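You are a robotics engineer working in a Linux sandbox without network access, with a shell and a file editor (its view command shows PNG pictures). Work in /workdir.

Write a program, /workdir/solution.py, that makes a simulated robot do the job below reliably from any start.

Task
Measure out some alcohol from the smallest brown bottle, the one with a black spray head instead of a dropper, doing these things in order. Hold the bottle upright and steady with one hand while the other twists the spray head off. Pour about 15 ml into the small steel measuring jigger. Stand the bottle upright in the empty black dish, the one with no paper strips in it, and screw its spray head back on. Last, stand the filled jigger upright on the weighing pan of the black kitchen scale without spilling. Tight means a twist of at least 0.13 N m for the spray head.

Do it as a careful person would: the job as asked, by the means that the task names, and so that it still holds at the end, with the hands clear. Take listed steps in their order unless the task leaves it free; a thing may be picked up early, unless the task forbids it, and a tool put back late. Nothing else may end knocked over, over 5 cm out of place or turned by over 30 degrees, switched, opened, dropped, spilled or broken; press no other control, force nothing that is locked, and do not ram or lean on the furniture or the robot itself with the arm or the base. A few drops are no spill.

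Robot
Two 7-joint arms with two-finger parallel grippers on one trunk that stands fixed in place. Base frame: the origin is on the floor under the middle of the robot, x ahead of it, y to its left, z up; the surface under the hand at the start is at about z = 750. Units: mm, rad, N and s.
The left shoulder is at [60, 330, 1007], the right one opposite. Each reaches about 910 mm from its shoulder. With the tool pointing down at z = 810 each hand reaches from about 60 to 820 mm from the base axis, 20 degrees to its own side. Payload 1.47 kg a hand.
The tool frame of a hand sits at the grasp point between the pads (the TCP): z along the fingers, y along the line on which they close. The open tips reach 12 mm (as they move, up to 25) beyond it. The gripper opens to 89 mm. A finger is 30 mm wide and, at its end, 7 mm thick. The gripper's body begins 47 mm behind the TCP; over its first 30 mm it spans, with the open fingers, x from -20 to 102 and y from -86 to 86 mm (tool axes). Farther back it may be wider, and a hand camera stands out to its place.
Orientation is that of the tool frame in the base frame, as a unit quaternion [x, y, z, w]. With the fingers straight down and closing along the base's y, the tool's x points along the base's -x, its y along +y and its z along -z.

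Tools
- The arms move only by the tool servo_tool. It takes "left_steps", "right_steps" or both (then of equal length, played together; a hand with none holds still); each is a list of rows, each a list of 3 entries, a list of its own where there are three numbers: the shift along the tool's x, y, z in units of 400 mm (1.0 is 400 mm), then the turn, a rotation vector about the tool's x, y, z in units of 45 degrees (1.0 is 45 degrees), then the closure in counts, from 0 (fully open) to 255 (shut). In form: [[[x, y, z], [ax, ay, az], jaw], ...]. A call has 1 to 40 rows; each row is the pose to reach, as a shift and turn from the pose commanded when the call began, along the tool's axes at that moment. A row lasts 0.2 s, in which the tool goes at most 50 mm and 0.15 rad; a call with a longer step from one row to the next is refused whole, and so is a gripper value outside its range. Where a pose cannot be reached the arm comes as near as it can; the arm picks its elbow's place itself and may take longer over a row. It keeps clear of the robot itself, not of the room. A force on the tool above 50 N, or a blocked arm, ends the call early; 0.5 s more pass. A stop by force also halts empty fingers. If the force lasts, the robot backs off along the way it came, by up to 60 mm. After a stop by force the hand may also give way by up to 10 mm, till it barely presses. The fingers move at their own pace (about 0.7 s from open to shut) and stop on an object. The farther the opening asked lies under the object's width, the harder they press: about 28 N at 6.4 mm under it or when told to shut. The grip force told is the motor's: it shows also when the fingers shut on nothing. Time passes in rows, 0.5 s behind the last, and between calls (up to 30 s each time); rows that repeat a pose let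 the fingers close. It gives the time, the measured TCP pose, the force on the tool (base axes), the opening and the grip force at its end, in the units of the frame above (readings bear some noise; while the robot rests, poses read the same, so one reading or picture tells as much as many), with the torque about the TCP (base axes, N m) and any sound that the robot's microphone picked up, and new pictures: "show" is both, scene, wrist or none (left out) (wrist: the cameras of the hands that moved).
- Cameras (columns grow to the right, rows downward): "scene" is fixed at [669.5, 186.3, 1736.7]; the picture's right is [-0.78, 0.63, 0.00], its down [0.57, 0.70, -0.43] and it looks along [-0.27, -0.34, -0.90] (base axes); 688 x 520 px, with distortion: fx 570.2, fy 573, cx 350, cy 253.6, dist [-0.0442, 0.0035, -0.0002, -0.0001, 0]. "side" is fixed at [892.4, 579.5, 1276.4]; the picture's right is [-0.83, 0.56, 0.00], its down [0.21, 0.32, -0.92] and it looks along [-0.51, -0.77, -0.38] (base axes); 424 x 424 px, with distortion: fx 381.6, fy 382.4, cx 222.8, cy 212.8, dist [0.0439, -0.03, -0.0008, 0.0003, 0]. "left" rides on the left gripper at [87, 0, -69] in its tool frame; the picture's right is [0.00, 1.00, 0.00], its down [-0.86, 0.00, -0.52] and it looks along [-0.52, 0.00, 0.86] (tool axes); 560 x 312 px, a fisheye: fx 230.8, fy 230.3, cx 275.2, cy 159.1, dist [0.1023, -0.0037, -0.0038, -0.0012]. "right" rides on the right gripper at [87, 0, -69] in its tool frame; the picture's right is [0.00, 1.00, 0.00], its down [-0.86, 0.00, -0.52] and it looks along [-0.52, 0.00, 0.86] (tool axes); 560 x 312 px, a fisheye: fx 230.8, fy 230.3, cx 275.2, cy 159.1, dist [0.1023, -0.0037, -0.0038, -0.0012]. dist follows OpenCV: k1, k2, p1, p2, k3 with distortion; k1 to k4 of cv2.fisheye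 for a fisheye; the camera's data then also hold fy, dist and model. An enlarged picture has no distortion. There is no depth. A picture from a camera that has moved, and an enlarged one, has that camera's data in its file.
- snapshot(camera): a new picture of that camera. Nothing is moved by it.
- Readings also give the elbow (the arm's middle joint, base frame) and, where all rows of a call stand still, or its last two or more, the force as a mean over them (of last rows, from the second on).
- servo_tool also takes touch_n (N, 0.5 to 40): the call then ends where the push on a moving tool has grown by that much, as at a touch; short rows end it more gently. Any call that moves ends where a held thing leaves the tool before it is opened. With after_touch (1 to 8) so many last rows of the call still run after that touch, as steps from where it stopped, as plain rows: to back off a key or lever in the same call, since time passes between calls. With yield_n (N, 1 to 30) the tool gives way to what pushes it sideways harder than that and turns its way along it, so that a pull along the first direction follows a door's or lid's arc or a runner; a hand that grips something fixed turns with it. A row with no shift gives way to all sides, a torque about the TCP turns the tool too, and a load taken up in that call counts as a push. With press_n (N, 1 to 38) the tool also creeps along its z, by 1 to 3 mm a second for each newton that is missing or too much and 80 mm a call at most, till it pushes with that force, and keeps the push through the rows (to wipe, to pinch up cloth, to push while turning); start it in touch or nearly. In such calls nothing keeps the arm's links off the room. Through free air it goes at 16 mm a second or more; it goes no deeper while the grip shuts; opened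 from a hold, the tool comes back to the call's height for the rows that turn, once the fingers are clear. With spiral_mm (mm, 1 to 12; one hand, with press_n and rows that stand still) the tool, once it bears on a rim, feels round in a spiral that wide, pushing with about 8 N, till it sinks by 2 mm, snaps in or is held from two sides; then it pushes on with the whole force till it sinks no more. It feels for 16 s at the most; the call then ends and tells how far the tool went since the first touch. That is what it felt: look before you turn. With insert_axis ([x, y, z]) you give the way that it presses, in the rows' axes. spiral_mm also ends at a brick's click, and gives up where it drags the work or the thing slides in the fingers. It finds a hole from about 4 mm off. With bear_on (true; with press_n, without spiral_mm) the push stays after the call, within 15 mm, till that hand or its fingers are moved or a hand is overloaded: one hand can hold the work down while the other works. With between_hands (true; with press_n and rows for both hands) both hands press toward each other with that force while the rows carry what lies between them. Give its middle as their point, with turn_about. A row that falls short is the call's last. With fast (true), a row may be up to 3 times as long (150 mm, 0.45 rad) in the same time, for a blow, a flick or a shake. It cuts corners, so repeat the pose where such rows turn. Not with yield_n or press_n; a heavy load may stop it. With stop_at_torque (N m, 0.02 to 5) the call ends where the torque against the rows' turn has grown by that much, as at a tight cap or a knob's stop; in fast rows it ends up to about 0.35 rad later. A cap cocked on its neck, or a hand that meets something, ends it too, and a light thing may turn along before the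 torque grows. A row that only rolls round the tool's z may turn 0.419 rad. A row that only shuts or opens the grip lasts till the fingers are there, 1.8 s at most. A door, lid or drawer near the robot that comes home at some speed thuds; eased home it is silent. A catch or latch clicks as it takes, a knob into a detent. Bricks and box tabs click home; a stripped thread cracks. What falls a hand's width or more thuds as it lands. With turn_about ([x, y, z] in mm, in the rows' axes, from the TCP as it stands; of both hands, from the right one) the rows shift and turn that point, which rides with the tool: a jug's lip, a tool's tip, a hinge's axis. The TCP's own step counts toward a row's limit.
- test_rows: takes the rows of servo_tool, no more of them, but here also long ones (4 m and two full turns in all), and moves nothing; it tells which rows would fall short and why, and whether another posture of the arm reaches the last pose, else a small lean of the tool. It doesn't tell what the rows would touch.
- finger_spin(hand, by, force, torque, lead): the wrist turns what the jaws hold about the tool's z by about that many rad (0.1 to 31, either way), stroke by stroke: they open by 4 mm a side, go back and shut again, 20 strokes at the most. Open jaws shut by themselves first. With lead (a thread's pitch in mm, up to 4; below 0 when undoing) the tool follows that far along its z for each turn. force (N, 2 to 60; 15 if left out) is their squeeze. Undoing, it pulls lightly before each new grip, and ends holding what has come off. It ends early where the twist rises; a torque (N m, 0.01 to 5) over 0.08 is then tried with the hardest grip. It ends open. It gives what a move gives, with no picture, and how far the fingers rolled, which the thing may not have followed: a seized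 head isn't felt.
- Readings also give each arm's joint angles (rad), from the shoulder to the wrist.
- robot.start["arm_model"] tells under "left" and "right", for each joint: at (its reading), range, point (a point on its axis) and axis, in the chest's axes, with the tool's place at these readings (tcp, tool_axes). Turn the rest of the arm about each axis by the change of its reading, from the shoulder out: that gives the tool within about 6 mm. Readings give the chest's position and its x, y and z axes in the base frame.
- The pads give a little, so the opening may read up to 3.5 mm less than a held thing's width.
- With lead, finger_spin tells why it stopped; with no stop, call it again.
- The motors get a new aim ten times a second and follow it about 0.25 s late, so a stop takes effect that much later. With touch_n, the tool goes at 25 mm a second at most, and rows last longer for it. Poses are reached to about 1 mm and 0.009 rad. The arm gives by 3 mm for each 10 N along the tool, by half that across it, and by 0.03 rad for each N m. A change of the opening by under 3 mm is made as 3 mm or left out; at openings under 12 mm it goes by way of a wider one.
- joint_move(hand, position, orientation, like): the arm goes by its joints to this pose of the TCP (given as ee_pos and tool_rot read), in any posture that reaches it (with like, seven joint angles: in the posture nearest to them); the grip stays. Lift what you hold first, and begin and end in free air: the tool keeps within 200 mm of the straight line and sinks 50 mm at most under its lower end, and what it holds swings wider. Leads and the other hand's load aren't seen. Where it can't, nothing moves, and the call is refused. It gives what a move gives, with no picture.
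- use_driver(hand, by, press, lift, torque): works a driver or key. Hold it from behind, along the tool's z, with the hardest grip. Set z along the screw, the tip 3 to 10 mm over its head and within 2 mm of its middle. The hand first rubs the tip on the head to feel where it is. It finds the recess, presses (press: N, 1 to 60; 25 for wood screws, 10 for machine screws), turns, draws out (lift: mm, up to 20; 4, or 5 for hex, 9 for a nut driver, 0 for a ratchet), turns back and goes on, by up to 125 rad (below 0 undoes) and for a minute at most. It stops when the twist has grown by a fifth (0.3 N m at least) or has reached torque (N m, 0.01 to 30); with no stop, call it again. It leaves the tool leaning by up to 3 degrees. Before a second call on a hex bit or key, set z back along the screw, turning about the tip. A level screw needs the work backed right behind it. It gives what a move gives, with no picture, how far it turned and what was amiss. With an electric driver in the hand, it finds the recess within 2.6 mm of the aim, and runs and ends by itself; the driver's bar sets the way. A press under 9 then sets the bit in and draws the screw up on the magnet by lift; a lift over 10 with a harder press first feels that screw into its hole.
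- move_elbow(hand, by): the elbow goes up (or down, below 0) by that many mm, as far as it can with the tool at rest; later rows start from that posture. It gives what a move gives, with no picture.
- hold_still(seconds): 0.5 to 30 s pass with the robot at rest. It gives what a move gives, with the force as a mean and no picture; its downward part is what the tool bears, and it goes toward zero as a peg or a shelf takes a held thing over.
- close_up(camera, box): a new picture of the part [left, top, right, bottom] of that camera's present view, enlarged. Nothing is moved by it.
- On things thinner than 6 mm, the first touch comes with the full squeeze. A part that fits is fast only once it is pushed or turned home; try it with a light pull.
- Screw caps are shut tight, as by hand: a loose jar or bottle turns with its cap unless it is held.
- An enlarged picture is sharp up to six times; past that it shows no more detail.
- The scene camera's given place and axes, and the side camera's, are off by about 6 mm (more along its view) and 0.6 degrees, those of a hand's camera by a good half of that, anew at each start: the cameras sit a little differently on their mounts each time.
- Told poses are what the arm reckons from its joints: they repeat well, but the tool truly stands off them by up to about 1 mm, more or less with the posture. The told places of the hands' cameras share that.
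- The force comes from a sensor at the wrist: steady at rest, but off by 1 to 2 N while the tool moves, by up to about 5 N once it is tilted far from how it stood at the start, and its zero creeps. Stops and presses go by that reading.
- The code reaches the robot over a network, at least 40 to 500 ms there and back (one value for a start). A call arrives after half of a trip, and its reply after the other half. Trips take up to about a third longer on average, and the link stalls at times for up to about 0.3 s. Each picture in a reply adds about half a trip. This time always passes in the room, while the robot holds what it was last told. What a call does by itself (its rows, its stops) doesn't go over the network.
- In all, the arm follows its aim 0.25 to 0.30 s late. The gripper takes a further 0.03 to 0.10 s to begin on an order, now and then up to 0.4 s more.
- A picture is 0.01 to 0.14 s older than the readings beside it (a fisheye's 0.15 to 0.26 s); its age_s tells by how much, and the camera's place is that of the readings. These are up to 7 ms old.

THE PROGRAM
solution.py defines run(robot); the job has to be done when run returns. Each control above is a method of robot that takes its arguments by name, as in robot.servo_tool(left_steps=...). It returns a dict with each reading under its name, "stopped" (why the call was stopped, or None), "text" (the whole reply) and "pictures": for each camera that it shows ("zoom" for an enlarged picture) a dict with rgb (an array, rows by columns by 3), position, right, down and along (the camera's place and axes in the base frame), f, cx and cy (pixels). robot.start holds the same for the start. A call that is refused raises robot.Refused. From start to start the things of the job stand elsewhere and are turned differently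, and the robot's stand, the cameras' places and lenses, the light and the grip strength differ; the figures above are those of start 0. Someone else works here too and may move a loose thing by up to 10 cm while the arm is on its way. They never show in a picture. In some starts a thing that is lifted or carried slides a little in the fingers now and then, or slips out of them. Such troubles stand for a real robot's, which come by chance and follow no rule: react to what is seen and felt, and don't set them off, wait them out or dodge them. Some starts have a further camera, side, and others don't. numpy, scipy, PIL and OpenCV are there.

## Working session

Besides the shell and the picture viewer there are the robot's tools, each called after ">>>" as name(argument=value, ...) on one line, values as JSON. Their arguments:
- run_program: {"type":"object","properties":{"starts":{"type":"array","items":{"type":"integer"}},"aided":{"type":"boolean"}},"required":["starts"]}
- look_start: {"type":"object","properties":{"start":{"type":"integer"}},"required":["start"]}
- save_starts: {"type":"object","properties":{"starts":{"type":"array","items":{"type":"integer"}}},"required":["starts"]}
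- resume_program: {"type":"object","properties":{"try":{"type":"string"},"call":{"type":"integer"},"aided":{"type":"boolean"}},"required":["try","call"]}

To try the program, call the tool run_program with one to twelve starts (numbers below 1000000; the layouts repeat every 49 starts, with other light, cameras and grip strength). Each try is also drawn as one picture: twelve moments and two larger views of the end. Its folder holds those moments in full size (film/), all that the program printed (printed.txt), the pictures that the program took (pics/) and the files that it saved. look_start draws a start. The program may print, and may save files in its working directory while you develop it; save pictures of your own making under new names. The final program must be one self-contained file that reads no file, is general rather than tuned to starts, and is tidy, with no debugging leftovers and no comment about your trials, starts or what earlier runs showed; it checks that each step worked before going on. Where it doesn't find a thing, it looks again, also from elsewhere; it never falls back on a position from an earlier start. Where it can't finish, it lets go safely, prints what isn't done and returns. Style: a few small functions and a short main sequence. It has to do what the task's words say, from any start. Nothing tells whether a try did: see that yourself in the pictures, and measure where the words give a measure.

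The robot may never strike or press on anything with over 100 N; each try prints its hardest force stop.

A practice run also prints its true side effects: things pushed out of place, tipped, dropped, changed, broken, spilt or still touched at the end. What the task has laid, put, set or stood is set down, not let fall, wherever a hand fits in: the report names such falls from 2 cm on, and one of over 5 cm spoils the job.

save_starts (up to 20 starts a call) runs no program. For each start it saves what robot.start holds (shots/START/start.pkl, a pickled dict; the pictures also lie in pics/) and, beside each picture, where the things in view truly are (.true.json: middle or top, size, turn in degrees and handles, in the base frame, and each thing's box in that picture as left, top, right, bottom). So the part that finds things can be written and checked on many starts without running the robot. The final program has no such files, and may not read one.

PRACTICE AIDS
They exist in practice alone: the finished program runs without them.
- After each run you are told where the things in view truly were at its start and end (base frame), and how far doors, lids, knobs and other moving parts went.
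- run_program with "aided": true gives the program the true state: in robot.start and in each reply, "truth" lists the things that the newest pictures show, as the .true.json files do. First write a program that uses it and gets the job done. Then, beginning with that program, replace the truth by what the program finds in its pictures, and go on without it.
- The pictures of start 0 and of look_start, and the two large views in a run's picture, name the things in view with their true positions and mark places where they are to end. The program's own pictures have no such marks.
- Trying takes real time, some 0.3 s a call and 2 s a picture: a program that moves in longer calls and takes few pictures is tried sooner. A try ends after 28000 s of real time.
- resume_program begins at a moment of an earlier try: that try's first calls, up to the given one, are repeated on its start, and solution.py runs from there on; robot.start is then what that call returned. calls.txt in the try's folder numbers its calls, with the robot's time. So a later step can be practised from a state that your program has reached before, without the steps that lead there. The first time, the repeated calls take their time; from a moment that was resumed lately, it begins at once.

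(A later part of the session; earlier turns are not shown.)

```bash
cd /workdir && ls && wc -l src/*.py && cat src/a_base.py src/b_chain.py
```

```text
ana.py
body.py
body_rec.py
build.sh
ed.py
ev.py
exp.sh
lg.py
lib0.py
lib1.py
log.txt
mont.py
pics
pv.py
runs
shots
solution.py
src
src_old29
src_old31
src_old38
start0
t1.py
t10.py
t11.py
t12.py
t13.py
t14.py
t15.py
t16.py
t2.py
t3.py
t4.py
t5.py
t6.py
t7.py
t8.py
t9.py
v
vis.py
   99 src/a_base.py
   72 src/b_chain.py
  182 src/c_vision.py
  160 src/d_arm.py
  121 src/e_scene.py
  432 src/f_job.py
   73 src/z_dev.py
 1139 total
"""Measure 15 ml out of the spray bottle into the jigger, close the bottle in the empty dish, weigh the jigger.

Lengths are in mm and angles in degrees. A pose is (x, y, z, heading, pitch): the fingers point along the
heading, so many degrees below level, and close along a level line. A place is (x, y, z, yaw) of a thing's foot.
"""
from collections import namedtuple
from contextlib import suppress

import cv2
import numpy as np
from scipy import ndimage
from scipy.spatial.transform import Rotation

TABLE = 750.0
UP = np.array([0.0, 0.0, 1.0])
# the thing held, the hand's pitch, the height of the grasp, how far the thing's axis lies beyond the TCP,
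# the opening to come in with and the width held
Grip = namedtuple('Grip', 'thing pitch height depth opening width')
GRIP = {'bottle': Grip('bottle', 15, 40, 8, 62, 37.2),
        'jigger': Grip('jigger', 30, 36, 5, 60, 30.4),
        'head': Grip('head', 8, 76, 15, 50, 22),
        'twist': Grip('head', 90, 93, 0, 36, 22),
        'fallen bottle': Grip('fallen bottle', 50, 29, 0, 80, 37.2),
        'fallen jigger': Grip('fallen jigger', 50, 29, 0, 80, 32.5),
        'fallen head': Grip('fallen head', 50, 29, 0, 60, 22),
        'raise bottle': Grip('fallen bottle', 105, 21, 8, 56, 37.2),
        'raise jigger': Grip('fallen jigger', 120, 26.5, 5, 56, 32.5),
        'raise head': Grip('fallen head', 98, 12, 15, 44, 22)}
CARRY = 140     # lift that clears the other things
STROKE = 35     # the twisting hand turns this far either way before it would meet the holding hand's camera
LOSS = 'the held thing left the tool'


class Failed(Exception):
    """A step did not work out."""


class Unreachable(Failed):
    """No hand gets at a thing."""


class Slipped(Failed):
    """What a hand held has slipped out of it."""


# ---------------------------------------------------------------- poses and paths

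def pointing(heading, pitch):
    heading, pitch = np.broadcast_arrays(np.radians(heading), np.radians(pitch))
    return np.stack([np.cos(heading) * np.cos(pitch), np.sin(heading) * np.cos(pitch), -np.sin(pitch)], -1)


def frame(pose):
    heading, pitch = pose[..., 3], pose[..., 4]
    return np.stack([pointing(heading, pitch - 90), pointing(heading - 90, 0), pointing(heading, pitch)], -1)


def grasp(kind, foot, heading, up=0, back=0, tilt=0):
    """Pose of a hand that holds a thing whose foot is there, or that waits so far above and behind it."""
    _, pitch, height, depth, _, _ = GRIP[kind]
    tcp = (np.asarray(foot)[..., :3] + UP * up + height * pointing(heading, tilt - 90)
           - (depth + back) * pointing(heading, pitch + tilt))
    return np.stack(np.broadcast_arrays(*np.moveaxis(tcp, -1, 0), heading, pitch + tilt), -1)


def approach(kind, foot, heading):
    """Key poses on the way to a thing: high up, where the camera sees all of it, and at it."""
    return [grasp(kind, foot, heading, 190, 60), grasp(kind, foot, heading, 30, 90), grasp(kind, foot, heading)]


def pouring(jigger, heading, tilt):
    """Pose that keeps the tilted bottle's lip over the jigger's middle and its body clear of the rim."""
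    height = np.interp(tilt, [0, 45, 65, 75, 90, 110], [115, 62, 30, 21, 15, 10])
    lip = jigger[:3] + UP * (85 + height) + 2 * pointing(heading, 0)
    return grasp('bottle', lip - 80 * pointing(heading, tilt - 90) - 7 * pointing(heading, tilt), heading, tilt=tilt)


def viewpoint(grip, place, heading):
    """Pose from which the camera sees a place past the thing that the hand carries."""
    return grasp(grip, place[:3] - 190 * pointing(heading, 0), heading, CARRY, tilt=30 * (grip == 'bottle'))


def scatter(middle, spread, seed, count=2000):
    """Trial headings about a middle one, and a small cost for leaving it."""
    off = np.random.default_rng(seed).uniform(-1, 1, count)
    return middle + spread * off, 0.3 * off ** 2


def trace(keys, step, turn):
    """Poses along straight legs between key poses, at most `step` and `turn` apart."""
    way = []
    for start, end in zip(keys, keys[1:]):
        leg = np.asarray(end) - start
        count = max(np.linalg.norm(leg[..., :3], axis=-1).max() / step,
                    np.linalg.norm(leg[..., 3:], axis=-1).max() / turn)
        way += [start + leg * part for part in np.linspace(0, 1, int(count) + 2)[1:]]
    return way


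class Chain:
    """An arm's kinematics, to foresee whether the servo gets along a path."""

    # balls (x, y, z, radius) that stand for the hand, in the tool frame
    HAND = np.array([[0, 36, 10, 8], [0, -36, 10, 8], [0, 38, -15, 9], [0, -38, -15, 9], [0, 48, -45, 18],
                     [0, -48, -45, 18], [0, 0, -85, 42], [-36, 0, -90, 22], [0, 0, -150, 42], [87, 0, -75, 20]])

    def __init__(self, start, side):
        model, chest = start['arm_model'][side], np.array(start['chest position'])
        self.zero, (self.low, self.high) = np.array(model['at']), np.array(model['range']).T
        self.points, self.axes = model['point'] + chest, np.array(model['axis'])
        self.tcp, self.tool = model['tcp'] + chest, np.array(model['tool_axes']).T
        self.cross = np.cross(np.eye(3), self.axes[:, None])
        self.columns = [(*(arm['point'][0] + chest)[:2], 80, 1080) for arm in start['arm_model'].values()]

    def forward(self, angles):
        """TCP, tool axes, joint places and joint axes for each row of joint angles."""
        turn = (angles - self.zero)[..., None, None]
        turns = np.eye(3) + np.sin(turn) * self.cross + (1 - np.cos(turn)) * (self.cross @ self.cross)
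        rotation, shift, points, axes = np.tile(np.eye(3), (len(angles), 1, 1)), 0, [], []
        for joint in range(7):
            points.append(rotation @ self.points[joint] + shift)
            axes.append(rotation @ self.axes[joint])
            rotation = rotation @ turns[:, joint]
            shift = points[-1] - rotation @ self.points[joint]
        return rotation @ self.tcp + shift, rotation @ self.tool, np.stack(points, 1), np.stack(axes, 1)

    def solve(self, poses, angles, rounds):
        """Least-motion steps of the joints toward the poses."""
        for _ in range(rounds):
            tcp, tool, points, axes = self.forward(angles)
            error = np.hstack([(poses[:, :3] - tcp) / 300, np.cross(tool, frame(poses), axis=1).sum(2) / 2])
            effect = np.concatenate([np.cross(axes, tcp[:, None] - points) / 300, axes], 2)
            normal = effect.transpose(0, 2, 1) @ effect + 1e-3 * np.eye(6)
            step = (effect @ np.linalg.solve(normal, error[..., None]))[..., 0]
            step /= np.maximum(1, np.abs(step).max(1, keepdims=True) / 0.4)
            angles = np.clip(angles + step, self.low, self.high)
        return angles

    def margins(self, poses, angles, obstacles):
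        """Reserves (1 or more is ample, below 0 fails) in reach, joint range, height and clearance."""
        tcp, tool, points, _ = self.forward(angles)
        miss = np.linalg.norm(tcp - poses[:, :3], axis=1) + 100 * np.abs(tool - frame(poses)).max((1, 2))
        balls = np.hstack([tcp[:, None] + self.HAND[:, :3] @ tool.transpose(0, 2, 1), points[:, 5:6]])
        x, y, radius, top = np.array([*obstacles, *self.columns]).T[..., None, None]
        beside, above = np.hypot(balls[..., 0] - x, balls[..., 1] - y) - radius, balls[..., 2] - top
        gaps = np.hypot(np.maximum(beside, 0), np.maximum(above, 0)).min(0) - [*self.HAND[:, 3], 60]
        return np.stack([2 - miss / 2, np.minimum(angles - self.low, self.high - angles).min(1) / 0.4 - 0.1,
                         (2.8 - angles[:, 3]) / 0.3, (points[:, 5, 2] - TABLE - 65) / 60,
                         (points[:, 3, 2] - TABLE - 130) / 80, gaps[:, :4].min(1) / 15, gaps[:, 4:].min(1) / 30], 1)

    def cost(self, keys, angles, obstacles):
        """How tight each path is for an arm that sets out in those postures; infinite where it fails."""
        alive, worst = np.arange(len(angles)), np.ones((len(angles), 7))
        for poses in [keys[0], *trace(keys, 50, 10)]:
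            before, angles = angles, self.solve(poses[alive], angles, 2)
            worst[alive] = np.minimum(worst[alive], self.margins(poses[alive], angles, obstacles))
            good = (worst[alive].min(1) > 0) & (np.abs(angles - before).max(1) < 0.5)
            alive, angles = alive[good], angles[good]
            if not len(alive):
                break
        cost = np.full(len(worst), np.inf)
        cost[alive] = ((1 - worst[alive]) ** 2).sum(1)
        return cost

    def postures(self, poses, now):
        """One posture for each pose, found from a random guess or from the present one."""
        guesses = 0.8 * np.random.default_rng(0).uniform(self.low, self.high, (len(poses), 7))
        guesses[::5] = now
        return self.solve(poses, guesses, 25)
```

```bash
cd /workdir && cat src/c_vision.py
```

```text
# ---------------------------------------------------------------- seeing

GREY, BLUE, SALMON = np.array([[1 / 3] * 3, [0, 0, 1], [4, -3.5, 0]])


class View:
    """A picture together with the camera that took it."""

    def __init__(self, picture, shift=0):
        self.picture, self.rgb = picture, picture['rgb'].astype(np.float32)
        self.eye = np.array(picture['position']) + shift
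        self.axes = np.array([picture['right'], picture['down'], picture['along']])

    def project(self, points):
        lens = self.picture
        x, y, z = np.moveaxis((points - self.eye) @ self.axes.T, -1, 0)
        off = np.hypot(x, y) + 1e-9
        angle = np.minimum(np.arctan2(off, z), 1.5)
        fisheye = lens.get('model') == 'fisheye'
        scale = (angle * np.polyval([*lens['dist'][::-1], 1], angle ** 2) if fisheye else np.tan(angle)) / off
        return lens['cy'] + lens.get('fy', lens['f']) * scale * y, lens['cx'] + lens['f'] * scale * x

    def sample(self, image, points):
        """The image's values where the points appear; NaN outside the picture."""
        return ndimage.map_coordinates(image, self.project(points), order=1, cval=np.nan)

    def contrast(self, points, normals, gap, tint):
        """From -1 to 1: how much more of the tint there is `gap` mm along each normal than against it."""
        rays = points - self.eye
        far = np.linalg.norm(rays, axis=-1, keepdims=True)
        seen = (normals ** 2).sum(-1, keepdims=True) - ((normals * rays).sum(-1, keepdims=True) / far) ** 2
        across = gap * normals / np.sqrt(np.maximum(seen, 0.1))
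        blur = max(0.5, 0.4 * gap * self.picture['f'] / np.median(far))
        tone = np.log(cv2.GaussianBlur(self.rgb, (0, 0), blur) + 20) @ tint
        return np.tanh((self.sample(tone, points + across) - self.sample(tone, points - across)) / 0.6)


def round_outline(walls, rims):
    """Outline of a round thing, as points and outward normals for given places and a given eye.

    Walls are (z, r, z, r, samples). Rims are (z, r, from, to, samples), in degrees from the side that faces
    an eye above them.
    """
    z, r, slope = np.vstack([np.linspace((z0, r0, (r1 - r0) / (z1 - z0)), (z1, r1, (r1 - r0) / (z1 - z0)), 2 * n + 1)[1::2]
                             for z0, r0, z1, r1, n in walls] + [np.zeros((0, 3))]).T
    rim_z, rim_r, rim_angle = np.vstack([np.linspace((h, size, a0), (h, size, a1), n)
                                         for h, size, a0, a1, n in rims] + [np.zeros((0, 3))]).T

    def outline(places, eye):
        x, y, height = (eye - places[:, :3]).T[..., None]
        graze = np.degrees(np.arccos(np.clip((r + slope * (height - z)) / np.hypot(x, y), -1, 1)))
        angles = np.hstack([graze, -graze, rim_angle + 180 * (height < rim_z)])
        out = pointing(np.degrees(np.arctan2(y, x)) + angles, 0)
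        points = places[:, None, :3] + out * np.r_[r, r, rim_r][:, None] + UP * np.r_[z, z, rim_z][:, None]
        return points, out - UP * np.r_[slope, slope, 0.5 * np.cos(np.radians(rim_angle))][:, None]
    return outline


def fallen(outline, radius, middle):
    """Outline of a round thing on its side, its top toward the yaw; its place is `middle` mm along it."""
    def on_side(places, eye):
        axes = frame(np.c_[places, np.zeros(len(places))])
        foot = places[:, None, :3] + UP * radius - middle * axes[:, None, :, 2]
        points, normals = outline(0 * places, ((eye - foot) @ axes)[:, 0])
        return foot + points @ axes.transpose(0, 2, 1), normals @ axes.transpose(0, 2, 1)
    return on_side


def scale_outline(places, eye):
    side, along = np.repeat([0, 90, 180, 270], 5), np.tile(np.linspace(-0.8, 0.8, 5), 4)[:, None]
    out, reach = pointing(places[:, 3:] + side, 0), np.where(side % 180, 85, 110)[:, None]
    points = places[:, None, :3] + out * reach + np.cross(UP, out) * along * (195 - reach)
    points[..., 2] += np.where(((eye - points) * out).sum(-1) > 0, 4, 18)
    return points, out


def finger_outline(tool):
    """Outline of the wide open fingertips of a hand with these axes."""
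    edges = [((-14.3, 44.7, -24), (-14.3, 44.7, 6), (0, -1, 0)), ((-10, 44.3, 9.8), (12, 44.3, 9.8), (0, -1, 0)),
             ((15.7, 47, 9.3), (15.7, 50.5, 9.3), (0, 0, 1)), ((15.7, 51.2, -6), (15.7, 51.2, 8), (0, 1, 0))]
    finger = np.vstack([np.linspace((start, out), (end, out), 5) for start, end, out in edges])
    points, normals = (np.vstack([finger, finger * [1, -1, 1]]) @ tool.T).transpose(1, 0, 2)
    return lambda places, eye: (places[:, None, :3] + points, normals)


def against(outline, tint=BLUE):
    """The pattern of a thing with this outline that has less of the tint than what lies round it."""
    return lambda view, places, gap: view.contrast(*outline(places, view.eye), gap, tint)


def fallen_jigger(view, places, gap):
    """The steel mirrors the table, but for a grey band on top; its very edge may be lighter or darker."""
    band, edge = (fallen(round_outline([(0, 19.7 * part, 32, 12.5 * part, 3), (32, 12.5 * part, 85, 19.7 * part, 5)],
                                       [(0, 19.7, -50, 50, 3), (85, 19.7, 130, 230, 3)]), 19.7, 36) for part in (0.72, 1))
    return np.hstack([against(band, SALMON)(view, places, max(gap, 2)), abs(against(edge, 2 * BLUE)(view, places, gap))])


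def fallen_head(view, places, gap):
    """Black where its shadow is only dark, and with the white dip tube behind it."""
    tube = fallen(round_outline([(36, 2, 62, 2, 3)], []), 10, 76)
    return np.hstack([against(fallen(HEAD, 10.5, 76), (SALMON + BLUE) / 2)(view, places, gap), against(tube, -BLUE)(view, places, 2)])


BOTTLE = round_outline([(3, 18.6, 56, 18.6, 5), (70, 11, 82, 11, 1), (94, 6.9, 110, 6.9, 2)],
                       [(1, 18, -60, 60, 5), (112.5, 6.7, 130, 230, 3), (57, 18, 105, 125, 2), (57, 18, 235, 255, 2)])
JIGGER = round_outline([(0, 19.7, 32, 12.5, 1), (32, 12.5, 70, 17.6, 1)], [(0, 19.7, -40, 40, 3), (85, 19.3, 0, 330, 12)])
HEAD = round_outline([(66, 10.7, 82, 10.7, 3), (94, 6.9, 112, 6.9, 3)], [(66, 10.7, -50, 50, 3), (112.5, 6.7, 140, 220, 2)])
DISH = round_outline([(5, 49, 30, 51.5, 1)], [(30, 51.5, 90, 270, 9), (2, 48, -50, 50, 5)])
DISH_RIM = against(round_outline([], [(28, 53.5, 60, 300, 13), (2, 48, -50, 50, 3)]), SALMON)
NECK = against(round_outline([], [(80, 9, 105, 255, 21)]), GREY)
RIM = against(round_outline([], [(85, 19.0, -130, 130, 24)]))
# a thing's size, its pattern from afar and from near by, the steps of the search, how far the thing is turned
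# either way before it looks the same, and the match that proves it
Shape = namedtuple('Shape', 'radius height rough fine steps turn proof')
SHAPE = {'bottle': Shape(19, 110, against(BOTTLE), against(BOTTLE), (4, 2, 0.8), 0, 0.4),
         'jigger': Shape(20, 85, against(JIGGER), RIM, (4, 1, 0.4), 0, 0.46),
         'dish': Shape(53, 30, against(DISH), DISH_RIM, (6, 3, 1.2), 0, 0.42),
         'scale': Shape(140, 18, against(scale_outline), against(scale_outline), (12, 6, 2.4), 90, 0.4),
         'fallen bottle': Shape(70, 37, *[against(fallen(BOTTLE, 18.3, 40))] * 2, (6, 3, 1.2), 180, 0.45),
         'fallen jigger': Shape(52, 40, fallen_jigger, fallen_jigger, (6, 3, 1.2), 180, 0.57),
         'fallen head': Shape(40, 22, against(fallen(HEAD, 10.5, 76)), fallen_head, (4, 2, 0.8), 180, 0.48)}


def grid(middle, reach, step):
    spans = [np.arange(-(size // step), size // step + 1) * step for size in reach]
    return middle + np.stack(np.meshgrid(*spans, indexing='ij'), -1)


def match(pattern, views, places, step):
    """How well a thing with this pattern explains the pictures (1 at best), for each place of a grid."""
    scores = []
    for part in np.array_split(places.reshape(-1, places.shape[-1]), 1 + places.size // 40000):
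        marks = [pattern(view, part, max(0.8 * step, 0.5)) for view in views]
        scores.append(np.nansum(marks, (0, 2)) / np.maximum(np.isfinite(marks).sum((0, 2)), marks[0].shape[1]))
    return np.concatenate(scores).reshape(places.shape[:-1])


def fit(pattern, view, place, reach, steps):
    """Search round a place on ever finer grids; gives the best match and its place."""
    for step in steps:
        places = grid(place, reach, step).reshape(-1, len(place))
        scores = match(pattern, [view], places, step)
        place, reach = places[scores.argmax()], np.sign(reach) * 2 * step
    return scores.max(), place


def strips(views, dish):
    """The share of a dish's inside that is white in every view; a highlight shows in only some."""
    inside = grid(np.zeros(3), [42, 42, 0], 3).reshape(-1, 3)
    inside = dish[:3] + inside[np.linalg.norm(inside, axis=1) < 42] + 20 * UP
    greys = [view.sample(view.rgb.min(2), inside) for view in views]
    return min([np.mean(grey > 130) for grey in greys if np.isfinite(grey).all()], default=1)


def candidates(kind, views, middle, reach):
    """Match, kind and place of the likeliest few places for a thing round about the middle."""
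    shape = SHAPE[kind]
    places = grid(np.array([*middle[:2], TABLE, 0]), [*reach, 0, shape.turn], shape.steps[0])
    scores = match(shape.rough, views, places, shape.steps[0])
    around = ndimage.maximum_filter(scores.max(3, keepdims=True), 40 // shape.steps[0] + 5)
    peaks = (scores == around) & (scores > 0.75 * shape.proof)
    best = np.argsort(-scores[peaks])[:6]
    note('rough', kind, *[(score, place[[0, 1, 3]]) for score, place in zip(scores[peaks][best], places[peaks][best])], pictures=views)
    return [(scores[peaks][number] / shape.proof, kind, places[peaks][number]) for number in best]


def cup_radius(height):
    return 11.7 + (height - 30) * 7.5 / 55


def measure(view, jigger):
    """Millilitres in the jigger: its rim tells where it is, the far edge of the grey surface how full."""
    _, place = fit(RIM, view, jigger[:3], [6, 6, 6], [1, 0.3])
    levels = np.arange(30, 75, 0.5)
    edges = [round_outline([], [(z, cup_radius(z), 125, 235, 23)])(place[None], view.eye) for z in levels]
    marks = -view.contrast(*np.concatenate(edges, 1), 0.5, GREY).mean(1)
    level = levels[marks.argmax()]
    note('level', _, place, level, marks.max(), pictures=[view])
    floor, top = cup_radius(30), cup_radius(level)
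    return np.pi / 3 * (level - 30) * (floor ** 2 + floor * top + top ** 2) / 1000
```

```bash
cd /workdir && cat src/d_arm.py src/e_scene.py
```

```text
# ---------------------------------------------------------------- one arm

class Arm:
    def __init__(self, robot, side, readings):
        self.robot, self.side, self.readings, self.jaw, self.shunned = robot, side, readings, 0, []
        self.sign, self.chain = (1 if side == 'left' else -1), Chain(robot.start, side)
        self.home = np.array([400, 520 * self.sign, 1100, -40 * self.sign, 65])
        self.first = View(robot.start['pictures'][side])
        self.mount = (self.first.eye - self.read('ee_pos')) @ self.tool(), self.first.axes @ self.tool()
        self.trust, self.mount_error = 0, np.zeros(3)
        self.calibrate(self.first.picture)

    def read(self, name):
        return np.array(self.readings[f'{self.side}_{name}'])

    def tool(self):
        return Rotation.from_quat(self.read('tool_rot')).as_matrix()

    def pose(self, heading=0):
        """The present pose, its heading told as near as may be to the given one."""
        tool = self.tool()
        turned, pitch = np.degrees([np.arctan2(tool[0, 1], -tool[1, 1]), np.arctan2(-tool[2, 2], tool[2, 0])])
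        return np.array([*self.read('ee_pos'), heading + (turned - heading + 180) % 360 - 180, pitch])

    def bearing(self, place):
        x, y = place[:2] - self.chain.points[0, :2]
        return np.degrees(np.arctan2(y, x))

    def call(self, name, **arguments):
        """Make a call that moves the arm; tells what stopped it."""
        try:
            self.readings.update(getattr(self.robot, name)(**arguments))
        except self.robot.Refused as reason:
            raise Unreachable(f'the {self.side} arm cannot make a move: {reason}') from None
        stopped = self.readings['stopped'] or ''
        if LOSS in stopped and f'{self.side} hand' in stopped:
            raise Slipped(f'the {self.side} hand lost what it held')
        return stopped

    def move(self, *keys, step=40, turn=8, **feel):
        """Servo through the poses. With a `feel` option, tells whether that stopped the move."""
        goal = np.asarray(keys[-1])
        way, stopped = np.array(trace([self.pose(keys[0][3]), *keys], step, turn) + [goal]), ''
        while len(way) and not stopped:
            tcp, tool, done = self.read('ee_pos'), self.tool(), 40 if len(way) <= 40 else 30
            turns = Rotation.from_matrix(tool.T @ frame(way[:done])).as_rotvec(degrees=True) / 45
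            rows = [[a, b, self.jaw] for a, b in zip(((way[:done, :3] - tcp) @ tool / 400).tolist(), turns.tolist())]
            stopped = self.call('servo_tool', **{f'{self.side}_steps': rows}, **feel)
            if LOSS in stopped:  # that of the other hand, so this one goes on
                stopped, done = '', np.abs(way - self.pose(way[0, 3])).sum(1).argmin()
            way = way[done:]
        if not feel and np.abs(self.pose(goal[3]) - goal).max() > 6:
            raise Failed(f'the {self.side} hand could not go where it should')
        return bool(stopped)

    def shift(self, offset, **options):
        return self.move(self.pose() + [*offset, 0, 0], **options)

    def stay(self, **feel):
        if LOSS in self.call('servo_tool', **{f'{self.side}_steps': [[[0, 0, 0], [0, 0, 0], self.jaw]] * 2}, **feel):
            self.stay(**feel)

    def grip(self, opening):
        self.jaw = float(np.clip(255 * (1 - opening / 88.8), 0, 255))
        self.stay()

    def loaded(self):
        return self.jaw == 255 and self.read('opening') > 8

    def holds(self, grip):
        return self.loaded() and abs(self.read('opening') - GRIP[grip].width) < 3

    def plan(self, keys, obstacles=(), extra=0, free=True):
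        """Cost, number and first posture of the best path; keys is a list of key poses, one row for each path.

        Unless `free`, the arm has to servo there from its present posture.
        """
        keys, now = np.array(keys), self.read('joint angles')
        if free:
            angles = self.chain.postures(keys[0], now)
        else:
            angles, keys = np.tile(now, (keys.shape[1], 1)), [np.array([self.pose(k[3]) for k in keys[0]]), *keys]
        costs = self.chain.cost(keys, angles, obstacles) + extra + 0.05 * np.linalg.norm(angles - now, axis=1)
        for posture in self.shunned:
            costs += 3 * (np.abs(angles - posture).max(1) < 0.6)
        return costs.min(), costs.argmin(), angles[costs.argmin()]

    def swing(self, tcp, tool, angles, splits=2):
        """Go by the joints; where the robot finds no way, as for a flip of the wrist, by the posture halfway."""
        try:
            with suppress(Slipped):  # whoever needs the load checks for it
                self.call('joint_move', hand=self.side, position=tcp.tolist(), like=angles.tolist(),
                          orientation=Rotation.from_matrix(tool).as_quat().tolist())
        except Unreachable:
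            halfway = (angles + self.read('joint angles')) / 2
            middle, axes, *_ = self.chain.forward(halfway[None])
            if not splits or middle[0, 2] < TABLE + 220:
                raise
            self.swing(middle[0], axes[0], halfway, splits - 1)
            self.swing(tcp, tool, angles, splits - 1)

    def enter(self, pose, angles):
        """Go to a pose in a given posture; tells whether that worked. If not, the next plan shuns the posture."""
        with suppress(Unreachable):
            self.swing(pose[:3], frame(pose), angles)
        there = np.abs(self.pose(pose[3]) - pose).max() < 6
        self.shunned = [] if there else [*self.shunned, angles]
        return there

    def travel(self, *keys):
        """Go to the first pose, in a posture from which the servo gets on through the others."""
        for _ in range(5):
            cost, _, angles = self.plan(np.repeat(np.array(keys, float)[:, None], 150, 1))
            if np.isfinite(cost) and self.enter(np.array(keys[0], float), angles):
                return
        raise Unreachable(f'the {self.side} arm finds no way')

    def park(self):
        if np.abs(self.pose() - self.home).max() > 6:
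            self.travel(self.home)

    def overlook(self, point):
        """The view, above the fingers, from over a point of the table; None out of reach. A load is kept as it is."""
        loaded = self.loaded()
        heading, extra = scatter(self.bearing(point), 80, 6, 300)
        pitch = np.full(300, self.pose()[4]) if loaded else np.linspace(45, 80, 300)
        back = np.interp(pitch, [15, 45, 80], [330, 175, 20])[:, None]
        poses = np.c_[[*point, TABLE + 230] - back * pointing(heading, 0), heading, pitch]
        cost, best, angles = self.plan([poses], extra=extra, free=not loaded)
        if np.isinf(cost) or not (loaded or self.enter(poses[best], angles)):
            return None
        if loaded:
            self.move(poses[best], step=25)
        view = self.look()
        view.rgb = view.rgb[:200]
        return view

    def calibrate(self, picture):
        """Find how the camera truly sits on the hand from where it sees the open fingertips."""
        tcp = self.read('ee_pos')
        score, seen = fit(against(finger_outline(self.tool()), GREY), View(picture), tcp, [12, 12, 12], [1.5, 0.6, 0.2])
        if score > self.trust:
            self.trust, self.mount_error = score, (tcp - seen) @ self.tool()

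    def look(self):
        picture = self.robot.snapshot(camera=self.side)['pictures'][self.side]
        if self.trust < 0.7 and self.jaw == 0:
            self.calibrate(picture)
        return View(picture, self.tool() @ self.mount_error)

    def zoom(self, point, radius):
        """Enlarged view of a ball round a point."""
        local = (point - self.read('ee_pos')) @ self.tool() - self.mount_error - self.mount[0]
        middle = np.array(self.first.project(self.first.eye + self.mount[1] @ local @ self.first.axes))
        half = int(np.clip(self.first.picture['f'] * radius / np.linalg.norm(local), 40, 150))
        row, column = np.clip(middle, half, np.array(self.first.rgb.shape[:2]) - half).astype(int).tolist()
        reply = self.robot.close_up(camera=self.side, box=[column - half, row - half, column + half, row + half])
        return View(reply['pictures']['zoom'], self.tool() @ self.mount_error)


# ---------------------------------------------------------------- the table and what stands on it

class Scene:
    CELL = 10
    CELLS = grid(np.array([600, 0, TABLE]), [400, 600, 0], CELL)[:, :, 0]
    LOOKOUTS = [(450, 190, 1100, 0, 75), (540, 190, 1030, 0, 35), (640, 150, 990, -15, 30), (380, 300, 1050, -40, 55)]

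    def __init__(self, robot):
        readings = dict(robot.start)
        self.arms = [Arm(robot, 'left', readings), Arm(robot, 'right', readings)]
        self.places, (self.bare, self.foreign) = {}, np.zeros((2, *self.CELLS.shape[:2]))

    def other(self, arm):
        return self.arms[arm is self.arms[0]]

    def confirm(self, arm, kind, place, proof):
        """Look for a thing about a place in an enlarged picture, and note where it is."""
        shape = SHAPE[kind]
        view = arm.zoom(place[:3] + UP * shape.height / 2, shape.radius + 55)
        score, seen = fit(shape.fine, view, place, [30, 30, 0, shape.turn], shape.steps[1:])
        note('fine', kind, score, seen, pictures=[view])
        there = score > (proof if distance(seen, place) < 15 else shape.proof)
        if there:
            self.places[kind] = seen
        return there

    def sight(self, arm, kind):
        """Tells whether a thing is about where it was; for that, less proof will do."""
        return self.confirm(arm, kind, self.places[kind], 0.7 * SHAPE[kind].proof)

    def spot(self, arms, kinds, views, middle, reach):
        """Tells whether a thing of these kinds is at one of the places where the views seem to show it."""
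        found = [candidate for kind in kinds for candidate in candidates(kind, views, middle, reach)]
        for _, kind, place in sorted(found, key=lambda candidate: -candidate[0]):
            taken = any(distance(place, other) < other[2] for other in self.obstacles(kind))
            if taken or self.at(self.foreign, place[None, :3])[0] or kind == 'dish' and strips(views, place) > 0.03:
                continue
            if self.confirm(min(arms, key=lambda arm: distance(arm.pose(), place)), kind, place, SHAPE[kind].proof):
                return True
        return False

    def survey(self):
        """Find the things of the job, the bare parts of the table and those where other dark things stand."""
        missing, seen = ['scale', 'dish', 'bottle', 'jigger'], []
        for x, y, z, turn, pitch in self.LOOKOUTS:
            for arm in self.arms:
                arm.travel([x, y * arm.sign, z, turn * arm.sign, pitch])
            seen += [arm.look() for arm in self.arms]
            note('lookout', pictures=seen[-2:])
            missing = [kind for kind in missing if not self.spot(self.arms, [kind], seen[-2:], (600, 0), (400, 550))]
            if len(seen) > 2 and not missing:
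                return self.chart(seen)
        raise Failed(f'cannot find the {missing[0]}')

    def chart(self, views):
        """Note which cells show the table's colour, taken to be the commonest, and which are dark in every view."""
        colour = np.log([np.dstack([view.sample(plane, self.CELLS) for plane in cv2.split(view.rgb + 10)]) for view in views])
        hue, light = colour - colour.mean(3, keepdims=True), colour.mean(3)
        lit = light > np.nanmedian(light, (1, 2), keepdims=True) - 0.6
        usual = np.array([np.median(hues[cells], 0) for hues, cells in zip(hue, lit)])[:, None, None]
        self.bare[:] = (lit & (np.linalg.norm(hue - usual, axis=3) < 0.17)).any(0)
        dark = np.isfinite(light).any(0) & ~lit.any(0)
        self.foreign[:] = ndimage.binary_erosion(ndimage.binary_dilation(dark, iterations=5), iterations=4)
        for kind, place in self.places.items():
            self.foreign[np.linalg.norm(self.CELLS - place[:3], axis=2) < SHAPE[kind].radius + 25] = 0

    def search(self, arm, kind, last):
        """Find a thing again, standing or lying, at its last place or ever farther from it."""
        name = kind.split()[-1]
        self.places.pop(kind, None)
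        for middle in last[:2] + np.array([(0, 0), (0, -130), (0, 130), (130, 0), (-130, 0), (0, -300), (0, 300)]):
            views = [view for aside in (-70, 70) if (view := arm.overlook(middle + [0, aside]))]
            if views and self.spot([arm], SHAPE.keys() & {name, 'fallen ' + name}, views, middle, (170, 170)):
                return
        raise Failed(f'cannot find the {name} again')

    def at(self, chart, points):
        return ndimage.map_coordinates(chart, np.moveaxis(points - self.CELLS[0, 0], -1, 0)[:2] / self.CELL, order=0)

    def obstacles(self, but):
        """Upright cylinders (x, y, radius, top) for the known things but one."""
        found = []
        for kind, place in self.places.items():
            radius, height = SHAPE[kind][:2]
            if kind == 'scale':
                ahead, aside = pointing(place[3] + np.array([0, 90]), 0)[:, :2]
                found += [(*place[:2] + a * ahead + b * aside, 48, TABLE + height) for a in (-72, 0, 72) for b in (-47, 47)]
            elif kind != but:
                found.append((*place[:2], radius, place[2] + height))
        return found

    def clutter(self, place, headings):
        """The share of the table that is not bare under a hand that comes in along each heading."""
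        back, aside = grid(np.array([-130, 0]), [120, 60], 20).reshape(-1, 2).T[..., None, None]
        under = place[:3] + back * pointing(headings, 0) + aside * pointing(headings + 90, 0)
        return 1 - self.at(self.bare, under).mean(0)

    def stand(self, onto):
        """Where the foot of a thing goes that is stood in the dish, on the scale's pan or at a given place."""
        if not isinstance(onto, str):
            return onto
        place = self.places[onto]
        return place + [0, 0, 5, 0] if onto == 'dish' else place + [*(15 * pointing(place[3], 0) + 18 * UP), 0]

    def free_spots(self, kind):
        """Roomy bare places for a thing, in easy reach of both hands; the best comes first."""
        room = self.CELL * ndimage.distance_transform_edt(ndimage.binary_closing(self.bare))
        for x, y, radius, _ in self.obstacles(kind):
            room = np.minimum(room, np.linalg.norm(self.CELLS[..., :2] - [x, y], axis=2) - radius - 25)
        merit = np.minimum(room, 85) - 0.15 * np.linalg.norm(self.CELLS[..., :2] - [500, -50], axis=2)
        spots = []
        for _ in range(6):
            spots.append(np.r_[self.CELLS.reshape(-1, 3)[merit.argmax()], 0])
            merit[np.linalg.norm(self.CELLS - spots[-1][:3], axis=2) < 60] = -np.inf
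        return spots


def distance(place, other):
    return np.hypot(place[0] - other[0], place[1] - other[1])
```

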